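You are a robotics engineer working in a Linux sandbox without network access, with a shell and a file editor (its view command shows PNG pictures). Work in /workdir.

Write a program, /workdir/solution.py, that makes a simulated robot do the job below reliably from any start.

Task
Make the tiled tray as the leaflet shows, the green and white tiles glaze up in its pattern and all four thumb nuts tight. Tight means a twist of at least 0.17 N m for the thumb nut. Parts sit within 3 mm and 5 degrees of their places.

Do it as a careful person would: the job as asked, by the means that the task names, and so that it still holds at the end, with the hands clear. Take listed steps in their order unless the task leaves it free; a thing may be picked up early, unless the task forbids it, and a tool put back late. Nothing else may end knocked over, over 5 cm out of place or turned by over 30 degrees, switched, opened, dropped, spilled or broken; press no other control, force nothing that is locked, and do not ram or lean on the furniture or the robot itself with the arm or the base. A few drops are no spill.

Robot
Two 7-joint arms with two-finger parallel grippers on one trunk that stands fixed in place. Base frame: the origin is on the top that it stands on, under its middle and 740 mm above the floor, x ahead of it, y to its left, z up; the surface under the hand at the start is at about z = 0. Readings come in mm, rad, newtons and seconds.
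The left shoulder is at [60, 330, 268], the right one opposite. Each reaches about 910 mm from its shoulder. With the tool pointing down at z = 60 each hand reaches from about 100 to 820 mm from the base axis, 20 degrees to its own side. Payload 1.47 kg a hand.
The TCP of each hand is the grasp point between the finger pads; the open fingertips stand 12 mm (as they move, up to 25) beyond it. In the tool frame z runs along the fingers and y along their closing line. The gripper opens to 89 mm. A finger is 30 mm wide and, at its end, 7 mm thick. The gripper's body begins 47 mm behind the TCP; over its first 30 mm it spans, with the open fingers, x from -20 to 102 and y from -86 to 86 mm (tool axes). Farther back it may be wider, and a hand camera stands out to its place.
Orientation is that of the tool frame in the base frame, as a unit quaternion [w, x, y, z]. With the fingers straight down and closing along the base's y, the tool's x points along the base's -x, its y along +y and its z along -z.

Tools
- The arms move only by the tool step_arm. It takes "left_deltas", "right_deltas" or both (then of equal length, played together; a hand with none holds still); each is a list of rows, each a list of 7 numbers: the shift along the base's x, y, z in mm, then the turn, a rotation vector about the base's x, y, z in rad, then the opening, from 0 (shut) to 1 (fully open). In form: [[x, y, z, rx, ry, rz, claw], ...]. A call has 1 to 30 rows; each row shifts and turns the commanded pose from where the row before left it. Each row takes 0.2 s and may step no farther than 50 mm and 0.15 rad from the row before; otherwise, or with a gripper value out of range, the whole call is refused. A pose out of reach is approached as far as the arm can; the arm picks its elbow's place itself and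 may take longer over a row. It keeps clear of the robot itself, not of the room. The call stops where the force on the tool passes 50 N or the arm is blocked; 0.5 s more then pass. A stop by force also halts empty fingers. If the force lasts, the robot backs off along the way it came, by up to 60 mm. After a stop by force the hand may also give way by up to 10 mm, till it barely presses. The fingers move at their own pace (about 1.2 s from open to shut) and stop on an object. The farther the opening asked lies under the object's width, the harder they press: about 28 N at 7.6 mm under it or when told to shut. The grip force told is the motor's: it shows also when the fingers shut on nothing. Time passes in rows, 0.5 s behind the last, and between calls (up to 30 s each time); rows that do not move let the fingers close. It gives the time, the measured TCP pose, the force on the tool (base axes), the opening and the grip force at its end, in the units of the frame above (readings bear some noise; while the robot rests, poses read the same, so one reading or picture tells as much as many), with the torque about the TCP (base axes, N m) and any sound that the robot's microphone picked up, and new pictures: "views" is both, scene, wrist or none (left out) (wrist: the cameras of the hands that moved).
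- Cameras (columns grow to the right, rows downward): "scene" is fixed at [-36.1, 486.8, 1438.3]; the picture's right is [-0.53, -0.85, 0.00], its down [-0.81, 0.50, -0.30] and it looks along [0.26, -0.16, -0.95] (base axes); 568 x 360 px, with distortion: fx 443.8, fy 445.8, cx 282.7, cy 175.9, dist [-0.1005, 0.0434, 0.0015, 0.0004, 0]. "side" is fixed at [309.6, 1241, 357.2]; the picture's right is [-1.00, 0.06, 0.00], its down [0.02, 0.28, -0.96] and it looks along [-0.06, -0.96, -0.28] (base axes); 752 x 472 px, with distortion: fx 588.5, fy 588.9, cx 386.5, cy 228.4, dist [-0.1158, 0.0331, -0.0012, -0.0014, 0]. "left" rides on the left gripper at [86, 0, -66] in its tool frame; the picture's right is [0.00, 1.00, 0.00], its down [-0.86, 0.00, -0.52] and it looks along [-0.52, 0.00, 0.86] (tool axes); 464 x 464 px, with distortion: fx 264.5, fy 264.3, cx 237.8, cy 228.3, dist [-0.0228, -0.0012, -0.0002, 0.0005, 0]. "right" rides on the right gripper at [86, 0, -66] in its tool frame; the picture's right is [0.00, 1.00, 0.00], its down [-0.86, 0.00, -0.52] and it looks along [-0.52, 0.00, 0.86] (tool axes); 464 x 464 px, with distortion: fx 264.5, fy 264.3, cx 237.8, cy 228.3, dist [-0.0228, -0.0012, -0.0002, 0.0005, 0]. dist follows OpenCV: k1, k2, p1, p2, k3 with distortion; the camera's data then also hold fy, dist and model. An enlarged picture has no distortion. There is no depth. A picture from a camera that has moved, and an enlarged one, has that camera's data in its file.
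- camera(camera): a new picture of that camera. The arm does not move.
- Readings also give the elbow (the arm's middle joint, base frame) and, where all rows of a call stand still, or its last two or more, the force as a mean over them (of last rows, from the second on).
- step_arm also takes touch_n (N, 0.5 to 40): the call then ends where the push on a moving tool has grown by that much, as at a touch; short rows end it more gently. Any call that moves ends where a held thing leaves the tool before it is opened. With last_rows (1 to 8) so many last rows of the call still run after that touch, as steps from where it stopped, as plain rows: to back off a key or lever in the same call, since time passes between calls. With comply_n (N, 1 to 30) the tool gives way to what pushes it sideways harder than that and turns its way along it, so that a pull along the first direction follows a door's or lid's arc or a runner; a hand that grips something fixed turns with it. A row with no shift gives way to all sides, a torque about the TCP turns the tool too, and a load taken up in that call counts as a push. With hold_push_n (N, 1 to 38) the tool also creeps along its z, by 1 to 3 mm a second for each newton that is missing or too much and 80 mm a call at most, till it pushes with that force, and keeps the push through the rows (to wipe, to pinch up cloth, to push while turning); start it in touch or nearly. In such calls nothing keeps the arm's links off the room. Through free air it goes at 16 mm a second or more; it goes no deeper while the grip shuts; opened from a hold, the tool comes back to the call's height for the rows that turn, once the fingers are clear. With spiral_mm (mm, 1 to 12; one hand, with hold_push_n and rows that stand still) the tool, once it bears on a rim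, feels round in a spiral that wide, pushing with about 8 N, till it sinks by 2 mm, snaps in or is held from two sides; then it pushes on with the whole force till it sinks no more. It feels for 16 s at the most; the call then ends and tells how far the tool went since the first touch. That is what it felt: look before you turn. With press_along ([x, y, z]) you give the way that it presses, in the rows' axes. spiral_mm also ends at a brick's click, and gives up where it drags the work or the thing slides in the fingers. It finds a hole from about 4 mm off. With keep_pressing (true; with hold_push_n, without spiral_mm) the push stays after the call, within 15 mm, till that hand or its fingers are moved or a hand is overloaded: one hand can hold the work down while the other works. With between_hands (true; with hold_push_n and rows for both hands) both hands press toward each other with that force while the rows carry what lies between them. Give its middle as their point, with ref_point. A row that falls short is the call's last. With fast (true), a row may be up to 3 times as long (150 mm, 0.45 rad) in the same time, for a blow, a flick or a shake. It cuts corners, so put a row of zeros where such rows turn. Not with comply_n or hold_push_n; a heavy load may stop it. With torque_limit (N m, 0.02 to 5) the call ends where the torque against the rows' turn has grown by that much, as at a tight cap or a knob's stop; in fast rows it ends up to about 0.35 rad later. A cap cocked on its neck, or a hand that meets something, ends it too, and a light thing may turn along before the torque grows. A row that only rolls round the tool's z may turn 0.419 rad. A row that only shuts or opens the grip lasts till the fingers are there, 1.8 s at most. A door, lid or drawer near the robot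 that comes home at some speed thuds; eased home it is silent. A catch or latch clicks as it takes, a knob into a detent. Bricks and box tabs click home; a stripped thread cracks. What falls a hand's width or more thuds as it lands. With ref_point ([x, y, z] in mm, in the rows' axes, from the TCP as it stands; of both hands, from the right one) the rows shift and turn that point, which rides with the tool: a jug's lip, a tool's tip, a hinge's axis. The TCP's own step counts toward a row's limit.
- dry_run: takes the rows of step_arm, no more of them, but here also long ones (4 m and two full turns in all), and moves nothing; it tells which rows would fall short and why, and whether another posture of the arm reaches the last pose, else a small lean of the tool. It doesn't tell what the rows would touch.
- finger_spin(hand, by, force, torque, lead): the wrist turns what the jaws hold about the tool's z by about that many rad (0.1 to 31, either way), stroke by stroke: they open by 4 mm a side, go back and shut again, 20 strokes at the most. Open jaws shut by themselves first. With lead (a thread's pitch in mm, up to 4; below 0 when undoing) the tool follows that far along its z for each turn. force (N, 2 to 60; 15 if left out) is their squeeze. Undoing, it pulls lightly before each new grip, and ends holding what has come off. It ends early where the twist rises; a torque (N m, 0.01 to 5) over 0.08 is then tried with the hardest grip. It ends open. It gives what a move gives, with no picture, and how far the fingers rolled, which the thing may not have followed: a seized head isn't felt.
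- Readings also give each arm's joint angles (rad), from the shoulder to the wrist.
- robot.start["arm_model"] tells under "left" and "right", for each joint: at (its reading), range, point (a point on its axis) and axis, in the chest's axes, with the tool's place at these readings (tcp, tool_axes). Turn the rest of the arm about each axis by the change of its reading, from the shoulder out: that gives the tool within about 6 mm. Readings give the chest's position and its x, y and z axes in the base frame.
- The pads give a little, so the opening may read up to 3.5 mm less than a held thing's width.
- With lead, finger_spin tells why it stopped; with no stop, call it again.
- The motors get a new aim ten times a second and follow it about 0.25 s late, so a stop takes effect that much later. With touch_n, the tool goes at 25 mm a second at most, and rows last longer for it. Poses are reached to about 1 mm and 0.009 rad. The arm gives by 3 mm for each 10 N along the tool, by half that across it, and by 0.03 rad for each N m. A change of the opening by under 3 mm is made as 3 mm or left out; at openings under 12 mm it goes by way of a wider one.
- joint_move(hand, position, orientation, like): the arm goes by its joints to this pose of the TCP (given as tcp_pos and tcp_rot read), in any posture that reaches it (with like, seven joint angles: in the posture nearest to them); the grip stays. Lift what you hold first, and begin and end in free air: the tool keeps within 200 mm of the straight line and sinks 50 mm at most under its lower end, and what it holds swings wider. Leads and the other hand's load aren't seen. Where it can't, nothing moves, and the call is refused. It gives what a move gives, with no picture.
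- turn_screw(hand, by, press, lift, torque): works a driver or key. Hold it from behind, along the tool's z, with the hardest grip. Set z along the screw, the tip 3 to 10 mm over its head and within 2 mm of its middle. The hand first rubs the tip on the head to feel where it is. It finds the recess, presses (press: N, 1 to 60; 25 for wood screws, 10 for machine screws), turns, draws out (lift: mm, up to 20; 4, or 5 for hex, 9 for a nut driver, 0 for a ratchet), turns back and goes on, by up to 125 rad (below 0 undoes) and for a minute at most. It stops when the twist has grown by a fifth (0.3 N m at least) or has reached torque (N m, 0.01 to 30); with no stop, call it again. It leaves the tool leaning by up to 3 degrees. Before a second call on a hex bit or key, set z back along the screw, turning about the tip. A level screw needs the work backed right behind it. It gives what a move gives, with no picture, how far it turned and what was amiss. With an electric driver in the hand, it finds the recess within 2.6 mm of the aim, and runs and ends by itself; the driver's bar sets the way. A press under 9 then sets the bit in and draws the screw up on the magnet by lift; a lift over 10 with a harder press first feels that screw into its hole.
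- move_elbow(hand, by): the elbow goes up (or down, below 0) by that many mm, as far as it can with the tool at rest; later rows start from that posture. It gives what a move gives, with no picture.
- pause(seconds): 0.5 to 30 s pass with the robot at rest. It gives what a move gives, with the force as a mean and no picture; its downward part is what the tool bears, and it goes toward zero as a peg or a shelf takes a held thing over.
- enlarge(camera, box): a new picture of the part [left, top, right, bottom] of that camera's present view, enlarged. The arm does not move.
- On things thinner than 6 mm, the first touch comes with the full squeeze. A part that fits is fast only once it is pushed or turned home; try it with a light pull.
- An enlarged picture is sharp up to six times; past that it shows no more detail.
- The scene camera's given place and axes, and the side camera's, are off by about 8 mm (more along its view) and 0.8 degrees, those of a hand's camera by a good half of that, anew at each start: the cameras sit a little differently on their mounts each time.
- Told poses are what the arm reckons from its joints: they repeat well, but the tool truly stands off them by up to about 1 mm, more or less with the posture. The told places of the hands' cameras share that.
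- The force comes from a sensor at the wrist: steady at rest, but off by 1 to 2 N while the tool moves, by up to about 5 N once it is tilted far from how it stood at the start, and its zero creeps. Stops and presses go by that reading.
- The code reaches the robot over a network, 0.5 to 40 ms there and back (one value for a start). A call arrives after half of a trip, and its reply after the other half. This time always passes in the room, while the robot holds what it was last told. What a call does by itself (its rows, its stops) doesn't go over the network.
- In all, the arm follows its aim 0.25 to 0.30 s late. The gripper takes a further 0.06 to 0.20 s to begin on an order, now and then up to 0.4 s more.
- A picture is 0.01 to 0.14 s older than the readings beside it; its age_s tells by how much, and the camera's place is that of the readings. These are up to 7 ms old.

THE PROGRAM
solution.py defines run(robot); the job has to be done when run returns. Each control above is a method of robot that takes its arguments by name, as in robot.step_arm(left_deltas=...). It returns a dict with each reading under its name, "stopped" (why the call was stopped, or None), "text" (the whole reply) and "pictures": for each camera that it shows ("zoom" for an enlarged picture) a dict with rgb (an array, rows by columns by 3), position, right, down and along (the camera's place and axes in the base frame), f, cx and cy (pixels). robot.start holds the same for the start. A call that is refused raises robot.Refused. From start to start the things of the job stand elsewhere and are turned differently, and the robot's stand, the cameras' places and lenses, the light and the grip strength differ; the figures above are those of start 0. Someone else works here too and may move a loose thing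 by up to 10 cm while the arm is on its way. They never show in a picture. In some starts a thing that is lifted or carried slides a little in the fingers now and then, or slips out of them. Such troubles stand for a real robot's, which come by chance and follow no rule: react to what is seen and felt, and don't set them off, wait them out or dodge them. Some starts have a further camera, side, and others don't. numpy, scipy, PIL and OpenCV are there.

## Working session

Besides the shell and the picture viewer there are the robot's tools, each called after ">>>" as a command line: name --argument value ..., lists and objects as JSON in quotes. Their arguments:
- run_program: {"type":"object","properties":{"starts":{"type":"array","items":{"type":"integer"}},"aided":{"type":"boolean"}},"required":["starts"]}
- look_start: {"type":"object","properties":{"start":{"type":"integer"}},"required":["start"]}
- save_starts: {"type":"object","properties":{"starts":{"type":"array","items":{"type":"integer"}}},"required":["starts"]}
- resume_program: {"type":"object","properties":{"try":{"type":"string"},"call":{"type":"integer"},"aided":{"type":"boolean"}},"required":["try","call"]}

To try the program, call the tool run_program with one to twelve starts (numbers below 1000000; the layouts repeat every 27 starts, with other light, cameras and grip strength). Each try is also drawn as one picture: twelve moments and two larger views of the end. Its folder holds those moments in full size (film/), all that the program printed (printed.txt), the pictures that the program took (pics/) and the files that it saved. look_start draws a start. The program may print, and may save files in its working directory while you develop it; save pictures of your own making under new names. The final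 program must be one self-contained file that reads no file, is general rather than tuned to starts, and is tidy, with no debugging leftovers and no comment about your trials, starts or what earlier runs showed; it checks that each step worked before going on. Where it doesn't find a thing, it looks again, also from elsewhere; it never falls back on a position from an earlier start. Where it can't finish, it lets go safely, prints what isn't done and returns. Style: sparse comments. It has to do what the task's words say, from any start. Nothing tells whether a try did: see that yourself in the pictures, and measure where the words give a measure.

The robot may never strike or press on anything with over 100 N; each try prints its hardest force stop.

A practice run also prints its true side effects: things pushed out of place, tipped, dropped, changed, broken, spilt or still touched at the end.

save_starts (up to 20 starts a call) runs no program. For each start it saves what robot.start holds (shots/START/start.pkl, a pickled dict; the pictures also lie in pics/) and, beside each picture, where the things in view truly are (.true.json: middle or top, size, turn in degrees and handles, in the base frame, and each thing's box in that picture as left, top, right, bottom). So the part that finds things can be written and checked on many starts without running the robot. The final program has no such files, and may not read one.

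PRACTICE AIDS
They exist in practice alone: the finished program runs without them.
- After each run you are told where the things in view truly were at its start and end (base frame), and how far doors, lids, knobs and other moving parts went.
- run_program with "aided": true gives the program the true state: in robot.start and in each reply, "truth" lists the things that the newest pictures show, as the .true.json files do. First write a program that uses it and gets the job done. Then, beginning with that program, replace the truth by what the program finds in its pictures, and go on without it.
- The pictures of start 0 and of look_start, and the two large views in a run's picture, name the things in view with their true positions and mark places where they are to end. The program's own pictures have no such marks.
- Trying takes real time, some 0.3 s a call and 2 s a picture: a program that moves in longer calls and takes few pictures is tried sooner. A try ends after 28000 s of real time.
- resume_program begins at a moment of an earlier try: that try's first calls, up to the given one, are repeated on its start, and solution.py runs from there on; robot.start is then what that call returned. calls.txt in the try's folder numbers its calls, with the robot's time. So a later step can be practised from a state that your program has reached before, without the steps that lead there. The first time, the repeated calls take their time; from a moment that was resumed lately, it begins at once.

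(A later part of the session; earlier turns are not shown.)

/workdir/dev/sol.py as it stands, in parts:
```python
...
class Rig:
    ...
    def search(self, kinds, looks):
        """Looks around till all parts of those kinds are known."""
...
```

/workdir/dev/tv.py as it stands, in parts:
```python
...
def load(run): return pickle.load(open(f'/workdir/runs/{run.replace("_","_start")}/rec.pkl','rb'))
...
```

>>> run_program --starts '[189,191,192,193,194,196,198,199,202,205,212,215]'

```text
start 189: the program ran to its end; ended at 1520 s after 693 calls; force stops 0; side effects: none; picture: runs/037_start189/film.png
truly, at the start (base frame, mm): tray board middle [320.0, 306.0, 19.0], turned -99.0 degrees; long rail middle [243.0, -48.0, 10.0], turned -89.0 degrees; short rail middle [409.0, 13.0, 10.0], turned -67.0 degrees; long rail middle [286.0, -6.0, 10.0], turned -90.0 degrees; short rail middle [627.0, -29.0, 10.0], turned 96.0 degrees; white tile middle [412.0, 583.0, 17.0], turned -6.0 degrees; white tile middle [274.0, 664.0, 17.0], turned -32.0 degrees; green tile middle [188.0, 525.0, 17.0], turned -32.0 degrees; green tile middle [231.0, 594.0, 17.0], turned -32.0 degrees; green tile middle [404.0, 502.0, 17.0], turned -6.0 degrees; green tile middle [420.0, 665.0, 17.0], turned -6.0 degrees; thumb nut middle [113.0, 64.0, 8.0], turned 66.0 degrees; thumb nut middle [109.0, -14.0, 8.0], turned 20.0 degrees; thumb nut middle [480.0, 332.0, 8.0], turned 32.0 degrees; thumb nut middle [485.0, 264.0, 8.0], turned 22.0 degrees; tile rest middle [231.0, 594.0, 6.0], turned -122.0 degrees
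truly, at the end (base frame, mm): tray board middle [354.0, 277.0, 19.0], turned -99.0 degrees; long rail middle [438.0, 263.0, 20.0], turned 80.0 degrees; short rail middle [372.0, 387.0, 20.0], turned -9.0 degrees; long rail middle [269.0, 291.0, 20.0], turned -100.0 degrees; short rail middle [335.0, 167.0, 20.0], turned -10.0 degrees; white tile middle [333.0, 306.0, 15.0], turned -9.0 degrees; white tile middle [376.0, 248.0, 15.0], turned -9.0 degrees; green tile middle [341.0, 356.0, 15.0], turned -9.0 degrees; green tile middle [412.0, 319.0, 15.0], turned 80.0 degrees; green tile middle [367.0, 198.0, 15.0], turned -9.0 degrees; green tile middle [296.0, 236.0, 15.0], turned -99.0 degrees; thumb nut middle [456.0, 372.0, 38.0], turned -104.0 degrees; thumb nut middle [287.0, 400.0, 38.0], turned 141.0 degrees; thumb nut middle [251.0, 181.0, 38.0], turned 146.0 degrees; thumb nut middle [421.0, 153.0, 38.0], turned -171.0 degrees; leaflet middle [677.0, 339.0, 133.0], turned -92.0 degrees
sim 1520 real 1964 cpu 86 placed 14 tight 4 58:part slipped out of fingers | 105:long rail slipped out of fingers | 272:part slipped out of fingers

start 191: the program ran to its end; ended at 1353 s after 624 calls; force stops 0; side effects: none; picture: runs/037_start191/film.png
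truly, at the start (base frame, mm): tray board middle [334.0, 306.0, 19.0], turned -139.0 degrees; long rail middle [246.0, -1.0, 10.0], turned -72.0 degrees; short rail middle [338.0, -6.0, 10.0], turned -89.0 degrees; long rail middle [71.0, 136.0, 10.0], turned -91.0 degrees; short rail middle [392.0, 9.0, 10.0], turned -91.0 degrees; white tile middle [408.0, 599.0, 17.0], turned 9.0 degrees; white tile middle [162.0, 682.0, 17.0], turned 37.0 degrees; green tile middle [260.0, 551.0, 17.0], turned 37.0 degrees; green tile middle [211.0, 616.0, 17.0], turned 37.0 degrees; green tile middle [421.0, 518.0, 17.0], turned 9.0 degrees; green tile middle [395.0, 680.0, 17.0], turned 9.0 degrees; thumb nut middle [417.0, -118.0, 8.0], turned 60.0 degrees; thumb nut middle [486.0, 83.0, 8.0], turned 53.0 degrees; thumb nut middle [531.0, 103.0, 8.0], turned 113.0 degrees; thumb nut middle [627.0, 81.0, 8.0], turned -94.0 degrees; tile rest middle [408.0, 599.0, 6.0], turned -81.0 degrees
truly, at the end (base frame, mm): tray board middle [336.0, 244.0, 19.0], turned -117.0 degrees; long rail middle [259.0, 283.0, 20.0], turned 63.0 degrees; short rail middle [387.0, 343.0, 20.0], turned -27.0 degrees; long rail middle [413.0, 205.0, 20.0], turned 63.0 degrees; short rail middle [286.0, 144.0, 20.0], turned -27.0 degrees; white tile middle [326.0, 278.0, 15.0], turned -27.0 degrees; white tile middle [348.0, 210.0, 15.0], turned -27.0 degrees; green tile middle [325.0, 164.0, 15.0], turned -27.0 degrees; green tile middle [349.0, 324.0, 15.0], turned -27.0 degrees; green tile middle [405.0, 267.0, 15.0], turned -117.0 degrees; green tile middle [269.0, 221.0, 15.0], turned -117.0 degrees; thumb nut middle [209.0, 183.0, 38.0], turned 8.0 degrees; thumb nut middle [363.0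, 106.0, 38.0], turned 128.0 degrees; thumb nut middle [309.0, 382.0, 38.0], turned -84.0 degrees; thumb nut middle [463.0, 304.0, 38.0], turned -16.0 degrees; leaflet middle [645.0, 364.0, 133.0], turned -91.0 degrees
sim 1353 real 1858 cpu 50 placed 14 tight 4 86:long rail is no longer where it was

start 192: the program ran to its end; ended at 1446 s after 655 calls; force stops 0; side effects: none; picture: runs/037_start192/film.png
truly, at the start (base frame, mm): tray board middle [363.0, 329.0, 19.0], turned -174.0 degrees; long rail middle [89.0, 123.0, 10.0], turned -84.0 degrees; short rail middle [197.0, 67.0, 10.0], turned -94.0 degrees; long rail middle [249.0, 12.0, 10.0], turned -95.0 degrees; short rail middle [356.0, 78.0, 10.0], turned -87.0 degrees; white tile middle [456.0, 616.0, 17.0], turned 5.0 degrees; white tile middle [161.0, 586.0, 17.0], turned -13.0 degrees; green tile middle [124.0, 426.0, 17.0], turned -13.0 degrees; green tile middle [142.0, 506.0, 17.0], turned -13.0 degrees; green tile middle [463.0, 534.0, 17.0], turned 5.0 degrees; green tile middle [448.0, 697.0, 17.0], turned 5.0 degrees; thumb nut middle [147.0, 234.0, 8.0], turned 89.0 degrees; thumb nut middle [424.0, 139.0, 8.0], turned 166.0 degrees; thumb nut middle [557.0, -44.0, 8.0], turned 38.0 degrees; thumb nut middle [448.0, 6.0, 8.0], turned -76.0 degrees; leaflet middle [623.0, 277.0, 133.0], turned -91.0 degrees
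truly, at the end (base frame, mm): tray board middle [367.0, 301.0, 19.0], turned 97.0 degrees; long rail middle [453.0, 312.0, 20.0], turned -83.0 degrees; short rail middle [353.0, 411.0, 20.0], turned 7.0 degrees; long rail middle [281.0, 290.0, 20.0], turned -83.0 degrees; short rail middle [382.0, 191.0, 20.0], turned -173.0 degrees; white tile middle [338.0, 323.0, 15.0], turned 8.0 degrees; white tile middle [396.0, 279.0, 15.0], turned 7.0 degrees; green tile middle [404.0, 229.0, 15.0], turned 7.0 degrees; green tile middle [332.0, 374.0, 15.0], turned 7.0 degrees; green tile middle [412.0, 358.0, 15.0], turned -83.0 degrees; green tile middle [324.0, 243.0, 15.0], turned 97.0 degrees; thumb nut middle [439.0, 422.0, 38.0], turned -89.0 degrees; thumb nut middle [296.0, 180.0, 38.0], turned -162.0 degrees; thumb nut middle [268.0, 400.0, 38.0], turned -167.0 degrees; thumb nut middle [466.0, 202.0, 38.0], turned -47.0 degrees; leaflet middle [623.0, 277.0, 133.0], turned -91.0 degrees
sim 1446 real 2065 cpu 97 placed 14 tight 4

start 193: the program ran to its end; ended at 1380 s after 602 calls; force stops 0; side effects: none; picture: runs/037_start193/film.png
truly, at the start (base frame, mm): tray board middle [285.0, 187.0, 19.0], turned -76.0 degrees; long rail middle [241.0, -120.0, 10.0], turned -92.0 degrees; short rail middle [325.0, -96.0, 10.0], turned -89.0 degrees; long rail middle [287.0, -100.0, 10.0], turned -90.0 degrees; short rail middle [386.0, -123.0, 10.0], turned -87.0 degrees; white tile middle [424.0, 508.0, 17.0], turned 11.0 degrees; white tile middle [256.0, 583.0, 17.0], turned 8.0 degrees; green tile middle [279.0, 421.0, 17.0], turned 8.0 degrees; green tile middle [268.0, 502.0, 17.0], turned 8.0 degrees; green tile middle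 [439.0, 427.0, 17.0], turned 11.0 degrees; green tile middle [408.0, 588.0, 17.0], turned 11.0 degrees; thumb nut middle [169.0, -30.0, 8.0], turned -165.0 degrees; thumb nut middle [460.0, -166.0, 8.0], turned -15.0 degrees; thumb nut middle [530.0, -71.0, 8.0], turned -8.0 degrees; thumb nut middle [478.0, 48.0, 8.0], turned -54.0 degrees; tile rest middle [424.0, 508.0, 6.0], turned -79.0 degrees
truly, at the end (base frame, mm): tray board middle [286.0, 70.0, 19.0], turned -54.0 degrees; long rail middle [215.0, 19.0, 20.0], turned -54.0 degrees; short rail middle [351.0, -20.0, 20.0], turned 36.0 degrees; long rail middle [356.0, 120.0, 20.0], turned -54.0 degrees; short rail middle [221.0, 160.0, 20.0], turned 36.0 degrees; white tile middle [321.0, 63.0, 15.0], turned -144.0 degrees; white tile middle [250.0, 75.0, 15.0], turned -144.0 degrees; green tile middle [221.0, 117.0, 15.0], turned 36.0 degrees; green tile middle [275.0, -2.0, 15.0], turned -54.0 degrees; green tile middle [351.0, 23.0, 15.0], turned 36.0 degrees; green tile middle [297.0, 142.0, 15.0], turned 126.0 degrees; thumb nut middle [420.0, 30.0, 38.0], turned -141.0 degrees; thumb nut middle [290.0, 210.0, 38.0], turned 75.0 degrees; thumb nut middle [151.0, 109.0, 38.0], turned -103.0 degrees; thumb nut middle [281.0, -71.0, 38.0], turned 106.0 degrees; leaflet middle [643.0, 236.0, 133.0], turned -86.0 degrees
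sim 1380 real 1906 cpu 64 placed 14 tight 4

start 194: the program ran to its end; ended at 1937 s after 884 calls; force stops 0; side effects: none; picture: runs/037_start194/film.png
truly, at the start (base frame, mm): tray board middle [253.0, 343.0, 19.0], turned 10.0 degrees; long rail middle [85.0, 187.0, 10.0], turned -178.0 degrees; short rail middle [192.0, -101.0, 10.0], turned 78.0 degrees; long rail middle [437.0, -157.0, 10.0], turned -100.0 degrees; short rail middle [99.0, 39.0, 10.0], turned 93.0 degrees; white tile middle [339.0, 619.0, 17.0], turned -12.0 degrees; white tile middle [33.0, 666.0, 17.0], turned 27.0 degrees; green tile middle [108.0, 520.0, 17.0], turned 27.0 degrees; green tile middle [70.0, 593.0, 17.0], turned 27.0 degrees; green tile middle [321.0, 539.0, 17.0], turned -12.0 degrees; green tile middle [356.0, 699.0, 17.0], turned -12.0 degrees; thumb nut middle [396.0, 121.0, 8.0], turned 111.0 degrees; thumb nut middle [364.0, -122.0, 8.0], turned 116.0 degrees; thumb nut middle [221.0, 121.0, 8.0], turned -148.0 degrees; thumb nut middle [282.0, 41.0, 8.0], turned -162.0 degrees; leaflet middle [563.0, 243.0, 133.0], turned -88.0 degrees
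truly, at the end (base frame, mm): tray board middle [313.0, 168.0, 19.0], turned 77.0 degrees; long rail middle [229.0, 188.0, 20.0], turned 77.0 degrees; short rail middle [339.0, 277.0, 20.0], turned -13.0 degrees; long rail middle [398.0, 149.0, 20.0], turned -103.0 degrees; short rail middle [289.0, 60.0, 20.0], turned -13.0 degrees; white tile middle [332.0, 138.0, 15.0], turned -13.0 degrees; white tile middle [294.0, 199.0, 15.0], turned 167.0 degrees; green tile middle [306.0, 249.0, 15.0], turned -13.0 degrees; green tile middle [375.0, 208.0, 15.0], turned 77.0 degrees; green tile middle [322.0, 89.0, 15.0], turned -14.0 degrees; green tile middle [251.0, 130.0, 15.0], turned 77.0 degrees; thumb nut middle [254.0, 296.0, 38.0], turned -119.0 degrees; thumb nut middle [372.0, 41.0, 38.0], turned 163.0 degrees; thumb nut middle [204.0, 79.0, 38.0], turned -166.0 degrees; thumb nut middle [422.0, 257.0, 38.0], turned -38.0 degrees; leaflet middle [595.0, 256.0, 133.0], turned -80.0 degrees
sim 1937 real 2544 cpu 182 placed 14 tight 4 167:fingers missed thumb nut | 434:left hand met something on its way down

start 196: the program ran to its end; ended at 1594 s after 734 calls; force stops 0; side effects: none; picture: runs/037_start196/film.png
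truly, at the start (base frame, mm): tray board middle [314.0, 264.0, 19.0], turned -180.0 degrees; long rail middle [233.0, -62.0, 10.0], turned -86.0 degrees; short rail middle [367.0, -251.0, 10.0], turned 97.0 degrees; long rail middle [444.0, 56.0, 10.0], turned -4.0 degrees; short rail middle [532.0, -97.0, 10.0], turned -1.0 degrees; white tile middle [449.0, 517.0, 17.0], turned -9.0 degrees; white tile middle [253.0, 594.0, 17.0], turned -14.0 degrees; green tile middle [214.0, 435.0, 17.0], turned -14.0 degrees; green tile middle [233.0, 514.0, 17.0], turned -14.0 degrees; green tile middle [436.0, 436.0, 17.0], turned -9.0 degrees; green tile middle [463.0, 598.0, 17.0], turned -9.0 degrees; thumb nut middle [467.0, -15.0, 8.0], turned 9.0 degrees; thumb nut middle [116.0, 2.0, 8.0], turned 102.0 degrees; thumb nut middle [221.0, 134.0, 8.0], turned 127.0 degrees; thumb nut middle [316.0, 109.0, 8.0], turned 70.0 degrees; tile rest middle [449.0, 517.0, 6.0], turned -99.0 degrees
truly, at the end (base frame, mm): tray board middle [314.0, 110.0, 19.0], turned -157.0 degrees; long rail middle [348.0, 30.0, 20.0], turned 23.0 degrees; short rail middle [417.0, 154.0, 20.0], turned 113.0 degrees; long rail middle [280.0, 189.0, 20.0], turned -157.0 degrees; short rail middle [212.0, 66.0, 20.0], turned 113.0 degrees; white tile middle [328.0, 144.0, 15.0], turned -67.0 degrees; white tile middle [302.0, 77.0, 15.0], turned -67.0 degrees; green tile middle [382.0, 84.0, 15.0], turned 23.0 degrees; green tile middle [254.0, 56.0, 15.0], turned 112.0 degrees; green tile middle [249.0, 137.0, 15.0], turned -157.0 degrees; green tile middle [375.0, 163.0, 15.0], turned 114.0 degrees; thumb nut middle [246.0, -12.0, 38.0], turned 49.0 degrees; thumb nut middle [179.0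, 146.0, 38.0], turned 178.0 degrees; thumb nut middle [450.0, 75.0, 38.0], turned 123.0 degrees; thumb nut middle [383.0, 233.0, 38.0], turned 176.0 degrees; cactus middle [645.0, -350.0, 81.0], turned 40.0 degrees
sim 1594 real 2168 cpu 63 placed 14 tight 4 244:part slipped out of fingers | 319:part slipped out of fingers | 675:thumb nut is no longer where it was

start 198: the program ran to its end; ended at 1595 s after 746 calls; force stops 0; side effects: none; picture: runs/037_start198/film.png
truly, at the start (base frame, mm): tray board middle [458.0, -159.0, 19.0], turned -1.0 degrees; long rail middle [743.0, -115.0, 10.0], turned -1.0 degrees; short rail middle [684.0, -244.0, 10.0], turned -146.0 degrees; long rail middle [778.0, -55.0, 10.0], turned 169.0 degrees; short rail middle [845.0, 33.0, 10.0], turned -172.0 degrees; white tile middle [284.0, 61.0, 17.0], turned 112.0 degrees; white tile middle [54.0, -153.0, 17.0], turned 108.0 degrees; green tile middle [210.0, -103.0, 17.0], turned 108.0 degrees; green tile middle [132.0, -128.0, 17.0], turned 108.0 degrees; green tile middle [360.0, 92.0, 17.0], turned 112.0 degrees; green tile middle [208.0, 29.0, 17.0], turned 112.0 degrees; thumb nut middle [582.0, 5.0, 8.0], turned 33.0 degrees; thumb nut middle [478.0, 29.0, 8.0], turned -30.0 degrees; thumb nut middle [822.0, 186.0, 8.0], turned -11.0 degrees; thumb nut middle [746.0, 158.0, 8.0], turned 131.0 degrees; tile rest middle [284.0, 61.0, 6.0], turned 22.0 degrees
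truly, at the end (base frame, mm): tray board middle [457.0, -159.0, 19.0], turned -1.0 degrees; long rail middle [458.0, -73.0, 20.0], turned 179.0 degrees; short rail middle [345.0, -157.0, 20.0], turned -91.0 degrees; long rail middle [455.0, -246.0, 20.0], turned 179.0 degrees; short rail middle [568.0, -162.0, 20.0], turned 89.0 degrees; white tile middle [483.0, -134.0, 15.0], turned 89.0 degrees; white tile middle [430.0, -184.0, 15.0], turned -92.0 degrees; green tile middle [407.0, -107.0, 15.0], turned -1.0 degrees; green tile middle [533.0, -137.0, 15.0], turned 89.0 degrees; green tile middle [507.0, -212.0, 15.0], turned -1.0 degrees; green tile middle [379.0, -184.0, 15.0], turned 88.0 degrees; thumb nut middle [569.0, -76.0, 38.0], turned 63.0 degrees; thumb nut middle [344.0, -243.0, 38.0], turned -10.0 degrees; thumb nut middle [566.0, -248.0, 38.0], turned -6.0 degrees; thumb nut middle [347.0, -71.0, 38.0], turned 129.0 degrees; leaflet middle [423.0, 313.0, 133.0], turned -12.0 degrees
sim 1595 real 2036 cpu 67 placed 14 tight 4 135:right hand did not get to its aim | 355:part slipped out of fingers | 456:part slipped out of fingers | 671:left hand did not get to its aim | 677:left hand did not get to its aim

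start 199: the program ran to its end; ended at 1796 s after 800 calls; force stops 0; side effects: none; picture: runs/037_start199/film.png
truly, at the start (base frame, mm): tray board middle [275.0, 250.0, 19.0], turned -90.0 degrees; long rail middle [197.0, -60.0, 10.0], turned -89.0 degrees; short rail middle [449.0, -66.0, 10.0], turned 116.0 degrees; long rail middle [277.0, -100.0, 10.0], turned -97.0 degrees; short rail middle [78.0, 20.0, 10.0], turned 95.0 degrees; white tile middle [376.0, 537.0, 17.0], turned 21.0 degrees; white tile middle [166.0, 602.0, 17.0], turned -13.0 degrees; green tile middle [130.0, 442.0, 17.0], turned -13.0 degrees; green tile middle [148.0, 522.0, 17.0], turned -13.0 degrees; green tile middle [406.0, 461.0, 17.0], turned 21.0 degrees; green tile middle [346.0, 613.0, 17.0], turned 21.0 degrees; thumb nut middle [123.0, 257.0, 8.0], turned 96.0 degrees; thumb nut middle [412.0, 217.0, 8.0], turned -8.0 degrees; thumb nut middle [427.0, 147.0, 8.0], turned -9.0 degrees; thumb nut middle [372.0, 88.0, 8.0], turned -84.0 degrees; tile rest middle [376.0, 537.0, 6.0], turned -69.0 degrees
truly, at the end (base frame, mm): tray board middle [252.0, 14.0, 19.0], turned -90.0 degrees; long rail middle [339.0, 13.0, 20.0], turned -90.0 degrees; short rail middle [254.0, 126.0, 20.0], turned 0.0 degrees; long rail middle [166.0, 15.0, 20.0], turned -91.0 degrees; short rail middle [252.0, -97.0, 20.0], turned 0.0 degrees; white tile middle [278.0, -12.0, 15.0], turned -1.0 degrees; white tile middle [228.0, 41.0, 15.0], turned 179.0 degrees; green tile middle [228.0, 91.0, 15.0], turned 0.0 degrees; green tile middle [278.0, -63.0, 15.0], turned 0.0 degrees; green tile middle [304.0, 65.0, 15.0], turned -90.0 degrees; green tile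 middle [201.0, -37.0, 15.0], turned 89.0 degrees; thumb nut middle [165.0, -97.0, 38.0], turned 10.0 degrees; thumb nut middle [339.0, 124.0, 38.0], turned -25.0 degrees; thumb nut middle [337.0, -98.0, 38.0], turned 132.0 degrees; thumb nut middle [167.0, 125.0, 38.0], turned -105.0 degrees
sim 1796 real 2452 cpu 108 placed 14 tight 4 430:part slipped out of fingers | 550:part slipped out of fingers

start 202: the program ran to its end; ended at 1587 s after 666 calls; force stops 0; side effects: none; picture: runs/037_start202/film.png
truly, at the start (base frame, mm): tray board middle [357.0, -133.0, 19.0], turned 104.0 degrees; long rail middle [200.0, -352.0, 10.0], turned 88.0 degrees; short rail middle [514.0, -533.0, 10.0], turned 90.0 degrees; long rail middle [242.0, -453.0, 10.0], turned -91.0 degrees; short rail middle [391.0, -637.0, 10.0], turned 55.0 degrees; white tile middle [428.0, 162.0, 17.0], turned 2.0 degrees; white tile middle [229.0, 247.0, 17.0], turned 4.0 degrees; green tile middle [240.0, 84.0, 17.0], turned 4.0 degrees; green tile middle [235.0, 165.0, 17.0], turned 4.0 degrees; green tile middle [431.0, 80.0, 17.0], turned 2.0 degrees; green tile middle [425.0, 244.0, 17.0], turned 2.0 degrees; thumb nut middle [519.0, -157.0, 8.0], turned -63.0 degrees; thumb nut middle [511.0, -234.0, 8.0], turned 109.0 degrees; thumb nut middle [152.0, -337.0, 8.0], turned 116.0 degrees; thumb nut middle [423.0, -345.0, 8.0], turned -17.0 degrees; leaflet middle [668.0, -145.0, 133.0], turned -88.0 degrees
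truly, at the end (base frame, mm): tray board middle [268.0, -128.0, 19.0], turned 129.0 degrees; long rail middle [336.0, -74.0, 20.0], turned -51.0 degrees; short rail middle [198.0, -41.0, 20.0], turned 39.0 degrees; long rail middle [201.0, -182.0, 20.0], turned 129.0 degrees; short rail middle [338.0, -214.0, 20.0], turned 39.0 degrees; white tile middle [234.0, -124.0, 15.0], turned 39.0 degrees; white tile middle [304.0, -131.0, 15.0], turned 39.0 degrees; green tile middle [277.0, -55.0, 15.0], turned 129.0 degrees; green tile middle [201.0, -84.0, 15.0], turned 40.0 degrees; green tile middle [261.0, -200.0, 15.0], turned 129.0 degrees; green tile middle [336.0, -170.0, 15.0], turned 39.0 degrees; thumb nut middle [270.0, -269.0, 38.0], turned 54.0 degrees; thumb nut middle [132.0, -95.0, 38.0], turned -47.0 degrees; thumb nut middle [266.0, 12.0, 38.0], turned -143.0 degrees; thumb nut middle [405.0, -161.0, 38.0], turned 110.0 degrees; tile rest middle [235.0, 165.0, 6.0], turned -86.0 degrees
sim 1587 real 2168 cpu 95 placed 14 tight 4

start 205: the program ran to its end; ended at 1312 s after 586 calls; force stops 0; side effects: none; picture: runs/037_start205/film.png
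truly, at the start (base frame, mm): tray board middle [226.0, 143.0, 19.0], turned 176.0 degrees; long rail middle [75.0, -145.0, 10.0], turned 40.0 degrees; short rail middle [556.0, -266.0, 10.0], turned -58.0 degrees; long rail middle [263.0, -218.0, 10.0], turned -86.0 degrees; short rail middle [393.0, -231.0, 10.0], turned -93.0 degrees; white tile middle [478.0, 342.0, 17.0], turned 1.0 degrees; white tile middle [284.0, 513.0, 17.0], turned -22.0 degrees; green tile middle [222.0, 361.0, 17.0], turned -22.0 degrees; green tile middle [253.0, 437.0, 17.0], turned -22.0 degrees; green tile middle [479.0, 260.0, 17.0], turned 1.0 degrees; green tile middle [476.0, 424.0, 17.0], turned 1.0 degrees; thumb nut middle [141.0, 1.0, 8.0], turned 21.0 degrees; thumb nut middle [344.0, -204.0, 8.0], turned 76.0 degrees; thumb nut middle [320.0, -66.0, 8.0], turned -163.0 degrees; thumb nut middle [371.0, 4.0, 8.0], turned 146.0 degrees; leaflet middle [681.0, 131.0, 133.0], turned -92.0 degrees
truly, at the end (base frame, mm): tray board middle [287.0, 50.0, 19.0], turned -161.0 degrees; long rail middle [258.0, 132.0, 20.0], turned 19.0 degrees; short rail middle [392.0, 86.0, 20.0], turned 109.0 degrees; long rail middle [315.0, -32.0, 20.0], turned 19.0 degrees; short rail middle [181.0, 14.0, 20.0], turned -71.0 degrees; white tile middle [303.0, 83.0, 15.0], turned -71.0 degrees; white tile middle [271.0, 18.0, 15.0], turned -72.0 degrees; green tile middle [351.0, 100.0, 15.0], turned -71.0 degrees; green tile middle [224.0, 1.0, 15.0], turned -71.0 degrees; green tile middle [221.0, 81.0, 15.0], turned 19.0 degrees; green tile middle [352.0, 18.0, 15.0], turned -161.0 degrees; thumb nut middle [420.0, 5.0, 38.0], turned -31.0 degrees; thumb nut middle [210.0, -67.0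, 38.0], turned 139.0 degrees; thumb nut middle [154.0, 95.0, 38.0], turned -86.0 degrees; thumb nut middle [364.0, 167.0, 38.0], turned -129.0 degrees; tile rest middle [478.0, 342.0, 6.0], turned -89.0 degrees
sim 1312 real 1876 cpu 54 placed 14 tight 4

start 212: the program ran to its end; ended at 1551 s after 691 calls; force stops 0; side effects: none; picture: runs/037_start212/film.png
truly, at the start (base frame, mm): tray board middle [284.0, 308.0, 19.0], turned 158.0 degrees; long rail middle [169.0, 11.0, 10.0], turned 84.0 degrees; short rail middle [351.0, -38.0, 10.0], turned -82.0 degrees; long rail middle [268.0, -36.0, 10.0], turned -84.0 degrees; short rail middle [586.0, -52.0, 10.0], turned 58.0 degrees; white tile middle [449.0, 578.0, 17.0], turned 7.0 degrees; white tile middle [133.0, 660.0, 17.0], turned 36.0 degrees; green tile middle [230.0, 528.0, 17.0], turned 36.0 degrees; green tile middle [182.0, 594.0, 17.0], turned 36.0 degrees; green tile middle [458.0, 497.0, 17.0], turned 7.0 degrees; green tile middle [439.0, 660.0, 17.0], turned 7.0 degrees; thumb nut middle [429.0, -23.0, 8.0], turned -153.0 degrees; thumb nut middle [465.0, -193.0, 8.0], turned -88.0 degrees; thumb nut middle [233.0, 131.0, 8.0], turned -66.0 degrees; thumb nut middle [286.0, 143.0, 8.0], turned 57.0 degrees; tile rest middle [449.0, 578.0, 6.0], turned -83.0 degrees
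truly, at the end (base frame, mm): tray board middle [431.0, 133.0, 19.0], turned 113.0 degrees; long rail middle [351.0, 98.0, 20.0], turned -67.0 degrees; short rail middle [475.0, 30.0, 20.0], turned 23.0 degrees; long rail middle [509.0, 167.0, 20.0], turned -67.0 degrees; short rail middle [387.0, 234.0, 20.0], turned 23.0 degrees; white tile middle [464.0, 119.0, 15.0], turned -157.0 degrees; white tile middle [397.0, 146.0, 15.0], turned 23.0 degrees; green tile middle [484.0, 73.0, 15.0], turned 23.0 degrees; green tile middle [405.0, 65.0, 15.0], turned -67.0 degrees; green tile middle [458.0, 200.0, 15.0], turned -67.0 degrees; green tile middle [377.0, 192.0, 15.0], turned 24.0 degrees; thumb nut middle [466.0, 269.0, 38.0], turned -119.0 degrees; thumb nut middle [396.0, -3.0, 38.0], turned 121.0 degrees; thumb nut middle [554.0, 65.0, 38.0], turned 8.0 degrees; thumb nut middle [308.0, 200.0, 38.0], turned 174.0 degrees; leaflet middle [642.0, 364.0, 133.0], turned -87.0 degrees
sim 1551 real 2019 cpu 91 placed 14 tight 4 73:long rail slipped out of fingers | 160:part slipped out of fingers

start 215: the program ran to its end; ended at 1264 s after 589 calls; force stops 0; side effects: none; picture: runs/037_start215/film.png
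truly, at the start (base frame, mm): tray board middle [263.0, 135.0, 19.0], turned -176.0 degrees; long rail middle [220.0, -133.0, 10.0], turned -88.0 degrees; short rail middle [107.0, -92.0, 10.0], turned 85.0 degrees; long rail middle [292.0, -205.0, 10.0], turned -92.0 degrees; short rail middle [397.0, -226.0, 10.0], turned 103.0 degrees; white tile middle [460.0, 418.0, 17.0], turned 12.0 degrees; white tile middle [270.0, 468.0, 17.0], turned 6.0 degrees; green tile middle [288.0, 305.0, 17.0], turned 6.0 degrees; green tile middle [279.0, 387.0, 17.0], turned 6.0 degrees; green tile middle [478.0, 338.0, 17.0], turned 12.0 degrees; green tile middle [443.0, 498.0, 17.0], turned 12.0 degrees; thumb nut middle [584.0, -258.0, 8.0], turned -85.0 degrees; thumb nut middle [510.0, -265.0, 8.0], turned 95.0 degrees; thumb nut middle [342.0, -23.0, 8.0], turned -150.0 degrees; thumb nut middle [479.0, -150.0, 8.0], turned -157.0 degrees; tile rest middle [460.0, 418.0, 6.0], turned -78.0 degrees
truly, at the end (base frame, mm): tray board middle [292.0, 103.0, 19.0], turned -153.0 degrees; long rail middle [253.0, 180.0, 20.0], turned 27.0 degrees; short rail middle [391.0, 154.0, 20.0], turned 117.0 degrees; long rail middle [332.0, 26.0, 20.0], turned 27.0 degrees; short rail middle [193.0, 52.0, 20.0], turned 117.0 degrees; white tile middle [304.0, 137.0, 15.0], turned -63.0 degrees; white tile middle [282.0, 69.0, 15.0], turned -63.0 degrees; green tile middle [349.0, 162.0, 15.0], turned 118.0 degrees; green tile middle [237.0, 45.0, 15.0], turned -63.0 degrees; green tile middle [362.0, 81.0, 15.0], turned 27.0 degrees; green tile middle [224.0, 125.0, 15.0], turned 27.0 degrees; thumb nut middle [352.0, 230.0, 38.0], turned 40.0 degrees; thumb nut middle [154.0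, 129.0, 38.0], turned -103.0 degrees; thumb nut middle [233.0, -24.0, 38.0], turned -100.0 degrees; thumb nut middle [430.0, 77.0, 38.0], turned -147.0 degrees; cactus middle [645.0, -450.0, 81.0], turned 40.0 degrees
sim 1264 real 1743 cpu 45 placed 14 tight 4 513:part slipped out of fingers
```

```bash
cd /workdir; ls runs/037_start194; cat dev/t40.py; head -c 600 runs/037_start194/printed.txt; W=190 dev/lg 037_194 405 460
```

```text
calls.txt
film
film.png
out.txt
pics
printed.txt
rec.pkl
solution.py
states.pkl
import pickle,sys,numpy as np
s,rec,_=pickle.load(open('/workdir/runs/%s/rec.pkl'%sys.argv[1].replace('_','_start'),'rb'))
last={}
names=sys.argv[2].split(',')
for i,(n,k,r) in enumerate(rec,1):
    if n=='camera':
        for t in r.get('truth') or []:
            if any(x in t['name'] for x in names):
                c=np.r_[t['centre'],t['yaw']]; L=last.setdefault(t['name'],[])
                if not any(abs(c-o).max()<3 for o in L): L.append(c); print(i,t['name'],c,t['tilt'])
sim 1937 real 2544 cpu 182 placed 14 tight 4 167:fingers missed thumb nut | 434:left hand met something on its way down
406 go L (251.8,176.9,170.0|77.7) r245 roll-1.1 rows3 risk 0.01 max 0.03 q35 [0.1 0.1] elb 8
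408 track -> True ['0.90/0.62/0.10'] b(255.9,196.5,0.0|55.0) 
408 drag wt(249.1,233.5,10.0|-34.8) [(249.1,233.5,10.0|-34.8) (250.0,231.9,10.0|-35.0) (250.0,231.9,10.0|-35.0)]
408 go R (249.1,233.5,71.1|-124.8) r594 roll-0.3 rows12 risk 0.04 max 0.18 q35 [-0.3 -0. ] elb 5
408 go L (-44.3,778.1,330.0|-151.4) r460 roll-1.3 rows26 risk 0.05 max 0.07 q35 [0. 0.] elb 5
411 unwind -> None [-1.7 -0.1 -0.1 1.8 -0. 1.4 -1.3] (-43.8,777.7,331.8|-151.6)
414 touch (249.1,233.5,41.0|-124.8) 4 -> 0.12 F[-0.4 0.2 0.6] dev[-0.1 -0.3 2. ] open55.5
418 go R (272.9,207.4,170.0|-147.2) r578 roll-0.6 rows3 risk 0.05 max 0.05 q35 [ 0.1 -0.1] elb 12
420 track -> True ['0.89/0.62/0.09'] b(255.1,198.5,0.0|54.7) 
420 put_in S7
420 move_aside gt(109.5,520.0,12.0|27.1) [[R (0.0,0.0,25.1|-0.0)]]
420 pick L gt(109.5,520.0,12.0|27.1) (-5.7,0.0,28.1|-0.0 t14.3) 3.14 67.00
420 go L (130.0,530.4,108.0|-152.9 t14.3) r212 roll-0.8 rows10 risk 0.11 max 0.11 q35 [-0.1 -0. ] elb 1
420 go R (439.9,-70.2,330.0|-145.6) r460 roll0.0 rows9 risk 0.17 max 0.17 q35 [ 0. -0.] elb 3
427 touch (113.6,523.7,40.1|-152.6 t14.3) 0 -> 0.07 F[-0.7 0.4 0.1] dev[-0.5 -0.3 -3.5] open66.8
429 set_aside L [[R (0.0,0.0,25.1|-0.0)]] []
430 gauge_load L -> ['1.00/0.62/0.24'] grasp(-0.1,-0.1,-28.9|0.2 t14.3) 
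430 go L (613.0,-49.6,87.4|-3.1 t14.3) r671 roll-2.6 rows37 risk 0.65 max 2.51 q35 [0.3 0. ] elb 56
430 go R (266.5,-188.7,580.0|-145.6) r250 roll0.0 rows8 risk 0.48 max 0.48 q35 [-0.2 -0. ] elb 3
434 MISHAP the left hand met something on its way down
434 free_hands
435 set_aside L
436 gauge_load L -> ['1.00/0.66/0.25'] grasp(0.2,0.0,-28.2|0.5 t8.9) 
437 go L (530.3,584.6,87.1|-93.6 t8.9) r535 roll1.0 rows39 risk 0.01 max 3.39 q35 [ 0.5 -0.7] elb 70
441 touch (530.3,584.6,27.8|-93.6 t8.9) 6 -> 0.19 F[-0.5 0.4 0.4] dev[ 0.3 -0.8 -3.8] open49.2
444 go L (274.3,205.0,170.0|-161.3) r248 roll0.9 rows13 risk 0.01 max 0.06 q35 [-0.2 0.2] elb 19
446 track -> True ['0.95/0.62/0.10'] b(255.9,197.1,0.0|55.0) 
446 go L (275.0,203.7,170.0|-161.0) r249 roll0.9 rows1 risk 0.01 max 0.01 q35 [0.2 0.2] elb 57
448 track -> True ['0.96/0.62/0.10'] b(256.0,197.0,0.0|55.0) 
448 put_in S7
448 pick L gt(530.3,579.1,0.0|-93.3) (0.0,0.0,25.1|-0.0) 0 67.00
448 go L (530.3,579.1,95.1|-93.3) r532 roll1.0 rows24 risk 0.01 max 0.05 q35 [0.3 0.2] elb 57
454 touch (530.1,579.9,25.1|-93.5) 0 -> 0.56 F[-0.3 0.3 0. ] dev[-0.2 -0.4 -7.5] open66.8
456 go L (276.5,256.1,84.2|145.0) r229 roll-0.3 rows18 risk 0.11 max 0.22 q35 [-0.2 0.1] elb 19
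458 gauge_load L -> ['1.00/0.67/0.17'] grasp(0.3,0.1,-26.0|0.1) 
458 track -> True ['0.97/0.38/0.07'] b(256.6,196.9,0.0|55.0) 
```

View /workdir/runs/037_start194/film.png

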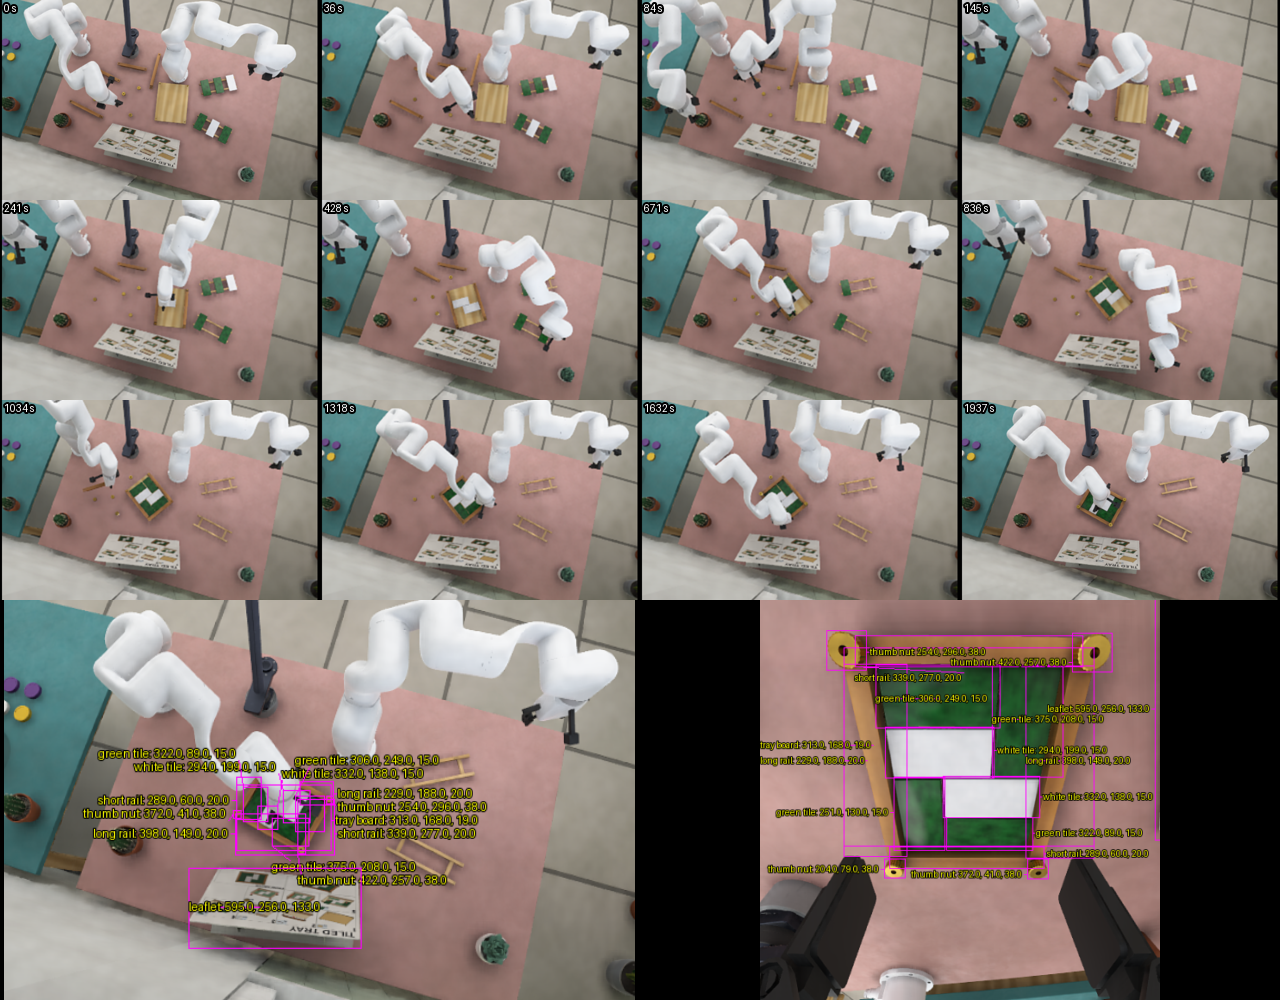

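```bash
cd /workdir && cat > dev/t45.py <<'EOF'
import glob,re,sys
for f in sorted(glob.glob('/workdir/runs/%s*/out.txt'%sys.argv[1])):
    last={'L':0,'R':0}; ctx=''
    for l in open(f):
        m=re.search(r'go (.) (\(.*?\)) (r\d+ roll\S+) rows\d+ risk (\S+) max (\S+)',l)
        if m:
            r,mx=float(m[4]),float(m[5])
            if mx-max(r,last[m[1]])>float(sys.argv[2]) or r>float(sys.argv[3]): print(f.split('/')[3][9:],l.split()[0],ctx,m[1],m[2],m[3],'from %.1f to %.1f max %.1f'%(last[m[1]],r,mx))
            last[m[1]]=r
        elif '->' not in l and len(l.split())>2: ctx=l.split()[2]
EOF
python3 dev/t45.py 037 0.7 1.5; W=190 dev/lg 037_198 130 140;  W=190 dev/lg 037_198 662 690
```

```text
189 409 pick L (625.5,-14.6,106.4|-84.1) r662 roll2.2 from 0.0 to 2.8 max 2.8
189 499 pick L (484.9,263.6,101.4|-45.6) r430 roll2.5 from 0.0 to 2.5 max 2.5
191 84 pick L (67.5,98.7,101.4|88.8) r231 roll-0.1 from 0.0 to 6.5 max 6.5
191 101 pick L (70.2,152.7,98.4|88.9 t14.3) r178 roll-0.1 from 0.0 to 5.3 max 5.3
192 85 pick L (92.9,85.3,101.4|95.6) r247 roll-0.0 from 0.0 to 3.7 max 3.7
193 487 pick L (477.6,47.9,101.4|12.0) r504 roll-2.3 from 0.0 to 1.5 max 1.5
194 51 pick L (444.7,-118.7,101.4|-99.9) r591 roll2.3 from 0.1 to 3.2 max 3.2
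194 430 set_aside L (613.0,-49.6,87.4|-3.1 t14.3) r671 roll-2.6 from 0.1 to 0.7 max 2.5
194 437 set_aside L (530.3,584.6,87.1|-93.6 t8.9) r535 roll1.0 from 0.7 to 0.0 max 3.4
194 560 pick R (104.7,-47.3,103.4|-86.7 t14.3) r286 roll0.2 from 0.1 to 3.8 max 3.8
194 606 drag R (184.8,183.7,82.7|-35.4) r529 roll1.2 from 0.5 to 3.0 max 3.0
194 819 pick R (228.1,97.8,98.0|-72.7) r459 roll0.7 from 0.9 to 0.0 max 2.4
198 6 find_board R (490.0,-87.2,300.0|-112.4) r494 roll0.7 from 0.0 to 0.1 max 0.9
198 129 pick R (46.6,-133.9,107.1|107.7) r197 roll-2.9 from 0.1 to 4.0 max 4.0
198 143 pick R (44.1,-123.3,107.1|107.9) r207 roll-2.9 from 4.0 to 4.3 max 4.3
198 312 pick L (207.8,28.3,107.1|112.5) r336 roll-0.1 from 0.1 to 2.5 max 2.5
198 447 pick L (519.9,329.9,330.0|105.5) r460 roll-1.3 from 0.7 to 0.1 max 1.4
198 491 pick R (516.8,91.2,106.4|-0.3) r621 roll2.4 from 0.4 to 2.2 max 2.2
198 669 pick L (792.9,214.3,95.8|136.4 t25.8) r742 roll-0.6 from 0.0 to 0.1 max 1.1
198 675 pick L (792.9,214.3,95.3|-43.6 t25.8) r742 roll2.5 from 0.1 to 0.2 max 2.6
198 681 pick L (789.8,176.0,95.3|-163.6 t25.8) r746 roll0.5 from 0.2 to 0.3 max 3.1
199 405 pick L (71.9,81.9,106.4|95.2) r248 roll0.0 from 0.1 to 4.3 max 4.3
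199 615 pick L (426.6,146.9,101.4|29.9) r410 roll-2.2 from 0.1 to 0.7 max 2.5
202 68 pick R (197.4,-434.0,94.4|88.5 t25.8) r172 roll-0.9 from 0.1 to 4.5 max 4.5
205 72 pick R (105.5,-120.2,101.4|-139.7) r215 roll-0.7 from 0.1 to 3.7 max 3.7
215 319 pick L (104.7,-104.7,106.4|85.3) r437 roll-0.2 from 0.0 to 2.0 max 2.0
215 519 examine L (520.0,329.9,330.0|-105.5) r460 roll1.3 from 0.0 to 0.0 max 1.0
134 KEY right hand  row 1 (row 1: the arm would meet the robot's body; short by 4.0 mm and 0.0 rad)
135 KEY right hand  row 1 (row 1: the arm would meet the robot's body; short by 4.0 mm and 0.0 rad)
135 MISHAP the right hand did not get to its aim
135 free_hands
136 go L (474.0,-149.0,170.0|-150.4) r633 roll1.4 rows13 risk 0.08 max 0.08 q35 [-0. 0.] elb 0
139 unwind -> None [ 1.1 0.6 -0.3 1.3 0.2 1.2 1.3] (473.8,-148.0,171.3|-150.3 t0.5)
140 track -> True ['0.96/0.75/0.10'] b(456.7,-158.7,0.0|179.0) 
140 go L (474.2,-148.7,170.0|-150.3) r633 roll1.4 rows1 risk 0.08 max 0.08 q35 [-0.3 0.2] elb 34
663 spin 2.05 0.25 -> False F[ 0.1 -0.6 -0.9] open33.6
665 STOP finger_spin the twist at the wrist rose to the torque asked for
665 spin 2.05 0.25 -> True F[ 0.1 -0.6 -0.8] open32.9
665 go R (475.2,-151.8,170.0|-157.5) r452 roll-0.0 rows6 risk 0.06 max 0.10 q35 [-0.2 -0. ] elb 4
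666 go L (499.4,194.0,330.0|162.8) r460 roll0.0 rows9 risk 0.04 max 0.04 q35 [ 0.2 -0.1] elb 18
669 track -> True ['0.97/0.45/0.09'] b(455.7,-159.1,0.0|178.8) 
669 put_in S13
669 move_aside tn(822.9,185.7,0.0|166.4) [[R (0.0,0.0,31.4|-0.0)]]
669 pick L tn(822.9,185.7,0.0|166.4) (11.0,0.0,31.4|-0.0 t25.8) 5.76 40.00
669 go L (792.9,214.3,95.8|136.4 t25.8) r742 roll-0.6 rows11 risk 0.10 max 1.15 q35 [-0. -0.] elb 1
670 STOP step_arm stopped in row 11 (left hand): the arm was blocked (forearm on something outside)
671 MISHAP the left hand did not get to its aim
671 free_hands
671 go R (474.3,-151.5,170.0|-157.7) r451 roll-0.0 rows1 risk 0.06 max 0.06 q35 [-0. -0.] elb 1
673 track -> True ['0.98/0.45/0.09'] b(455.7,-159.5,0.0|178.8) 
673 go R (474.4,-151.8,170.0|-157.6) r451 roll-0.0 rows1 risk 0.06 max 0.06 q35 [-0. -0.] elb 0
675 track -> True ['0.98/0.45/0.09'] b(455.6,-159.3,0.0|178.8) 
675 put_in S13
675 move_aside tn(822.9,185.7,0.0|136.4) [[R (0.0,0.0,31.4|-0.0)]]
675 pick L tn(822.9,185.7,0.0|136.4) (-11.0,0.0,31.4|-0.0 t25.8) 3.14 40.00
675 go L (792.9,214.3,95.3|-43.6 t25.8) r742 roll2.5 rows28 risk 0.22 max 2.57 q35 [-0.1 0.3] elb 9
676 STOP step_arm stopped in row 28 (left hand): the arm was blocked
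677 MISHAP the left hand did not get to its aim
677 free_hands
677 go R (474.3,-151.7,170.0|-157.7) r451 roll-0.0 rows1 risk 0.06 max 0.06 q35 [-0. 0.] elb 0
679 track -> True ['0.98/0.45/0.09'] b(455.6,-159.4,0.0|178.8) 
679 go R (474.3,-151.7,170.0|-157.6) r451 roll-0.0 rows1 risk 0.06 max 0.06 q35 [-0. 0.] elb 0
681 track -> True ['0.97/0.45/0.09'] b(455.6,-159.3,0.0|178.8) 
681 put_in S13
681 move_aside tn(822.9,185.7,0.0|-43.6) [[R (0.0,0.0,31.4|-0.0)]]
681 pick L tn(822.9,185.7,0.0|-43.6) (4.0,0.0,31.4|-0.0 t25.8) 4.19 40.00
681 go L (789.8,176.0,95.3|-163.6 t25.8) r746 roll0.5 rows17 risk 0.33 max 3.11 q35 [-0.3 0.6] elb 38
687 touch (818.6,183.9,31.4|-160.7 t25.8) 0 -> -0.86 F[ 0.1 -0.7 -0.2] dev[0.2 0.4 2.8] open39.6
689 set_aside L [[R (0.0,0.0,31.4|-0.0)]] []
690 gauge_load L -> ['1.00/0.57/0.44'] grasp(9.5,0.1,-29.0|0.0 t24.3) 
690 go L (496.9,39.0,97.1|-160.5 t24.3) r525 roll0.9 rows14 risk 0.05 max 0.40 q35 [-0.4 0.1] elb 33
690 go R (519.9,-330.1,330.0|180.0) r460 roll0.0 rows6 risk 0.26 max 0.26 q35 [-0. -0.] elb 1
```

```bash
cd /workdir && cat dev/truth.py | head -30; ls shots | tr '\n' ' '; ls shots/9 shots/9/pics; python3 - <<'EOF'
import json,glob
for L in range(27):
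    out={}
    for f in glob.glob('/workdir/shots/%d/**/*.true.json'%L,recursive=True):
        d=json.load(open(f)); d=d if isinstance(d,list) else d.get('things',d)
        for t in d:
            if t['name']=='leaflet': out=t
    print(L,{k:v for k,v in out.items() if k not in('box','name')})
EOF
```

```text
import json,glob
def truth(s):
    T={}
    for f in glob.glob(f'/workdir/shots/{s}/pics/*.true.json'):
        for t in json.load(open(f))['things']:
            T[(t['name'],tuple(t.get('centre',t.get('top'))))]=t
    return sorted(T.values(),key=lambda t:t['name'])
if __name__=='__main__':
    sizes={}
    for s in range(27):
        T=truth(s)
        print(s,' '.join(f"{''.join(w[0] for w in t['name'].split())}({t['centre'][0]:.0f},{t['centre'][1]:.0f},{t['yaw']:.0f}{'' if not t['tilt'] else ' T'+str(t['tilt'])})" for t in T if t['name']!='tile rest'))
        for t in T: sizes.setdefault((t['name'],tuple(t['size']),tuple(t['foot_top_z'])),set()).add(s)
    for k,v in sorted(sizes.items()): print(k,v)
0 1 10 11 12 13 14 15 16 17 18 19 2 20 21 22 23 24 25 26 3 4 5 6 7 8 9 shots/9:
pics
start.pkl

shots/9/pics:
000_left.json
000_left.png
000_left.true.json
000_right.json
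000_right.png
000_right.true.json
000_scene.json
000_scene.png
000_scene.true.json
000_side.json
000_side.png
000_side.true.json
0 {}
1 {}
2 {'centre': [645.0, 364.0, 133.0], 'size': [420.0, 193.0, 265.0], 'yaw': -91.0, 'tilt': 0, 'foot_top_z': [0.0, 265.0]}
3 {'centre': [623.0, 277.0, 133.0], 'size': [420.0, 193.0, 265.0], 'yaw': -91.0, 'tilt': 0, 'foot_top_z': [0.0, 265.0]}
4 {}
5 {'centre': [563.0, 243.0, 133.0], 'size': [420.0, 193.0, 265.0], 'yaw': -88.0, 'tilt': 0, 'foot_top_z': [0.0, 265.0]}
6 {}
7 {}
8 {'centre': [623.0, -31.0, 133.0], 'size': [420.0, 193.0, 265.0], 'yaw': -130.0, 'tilt': 0, 'foot_top_z': [0.0, 265.0]}
9 {'centre': [421.0, 314.0, 133.0], 'size': [420.0, 193.0, 265.0], 'yaw': -12.0, 'tilt': 0, 'foot_top_z': [0.0, 265.0]}
10 {}
11 {}
12 {}
13 {'centre': [668.0, -146.0, 133.0], 'size': [420.0, 193.0, 265.0], 'yaw': -88.0, 'tilt': 0, 'foot_top_z': [0.0, 265.0]}
14 {}
15 {'centre': [679.0, 7.0, 133.0], 'size': [420.0, 193.0, 265.0], 'yaw': -125.0, 'tilt': 0, 'foot_top_z': [0.0, 265.0]}
16 {}
17 {'centre': [661.0, 138.0, 133.0], 'size': [420.0, 193.0, 265.0], 'yaw': -81.0, 'tilt': 0, 'foot_top_z': [0.0, 265.0]}
18 {'centre': [658.0, 174.0, 133.0], 'size': [420.0, 193.0, 265.0], 'yaw': -87.0, 'tilt': 0, 'foot_top_z': [0.0, 265.0]}
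19 {'centre': [648.0, -43.0, 133.0], 'size': [420.0, 193.0, 265.0], 'yaw': -86.0, 'tilt': 0, 'foot_top_z': [0.0, 265.0]}
20 {'centre': [623.0, 242.0, 133.0], 'size': [420.0, 193.0, 265.0], 'yaw': -92.0, 'tilt': 0, 'foot_top_z': [0.0, 265.0]}
21 {}
22 {}
23 {}
24 {'centre': [601.0, 233.0, 133.0], 'size': [420.0, 193.0, 265.0], 'yaw': -90.0, 'tilt': 0, 'foot_top_z': [0.0, 265.0]}
25 {}
26 {}
```

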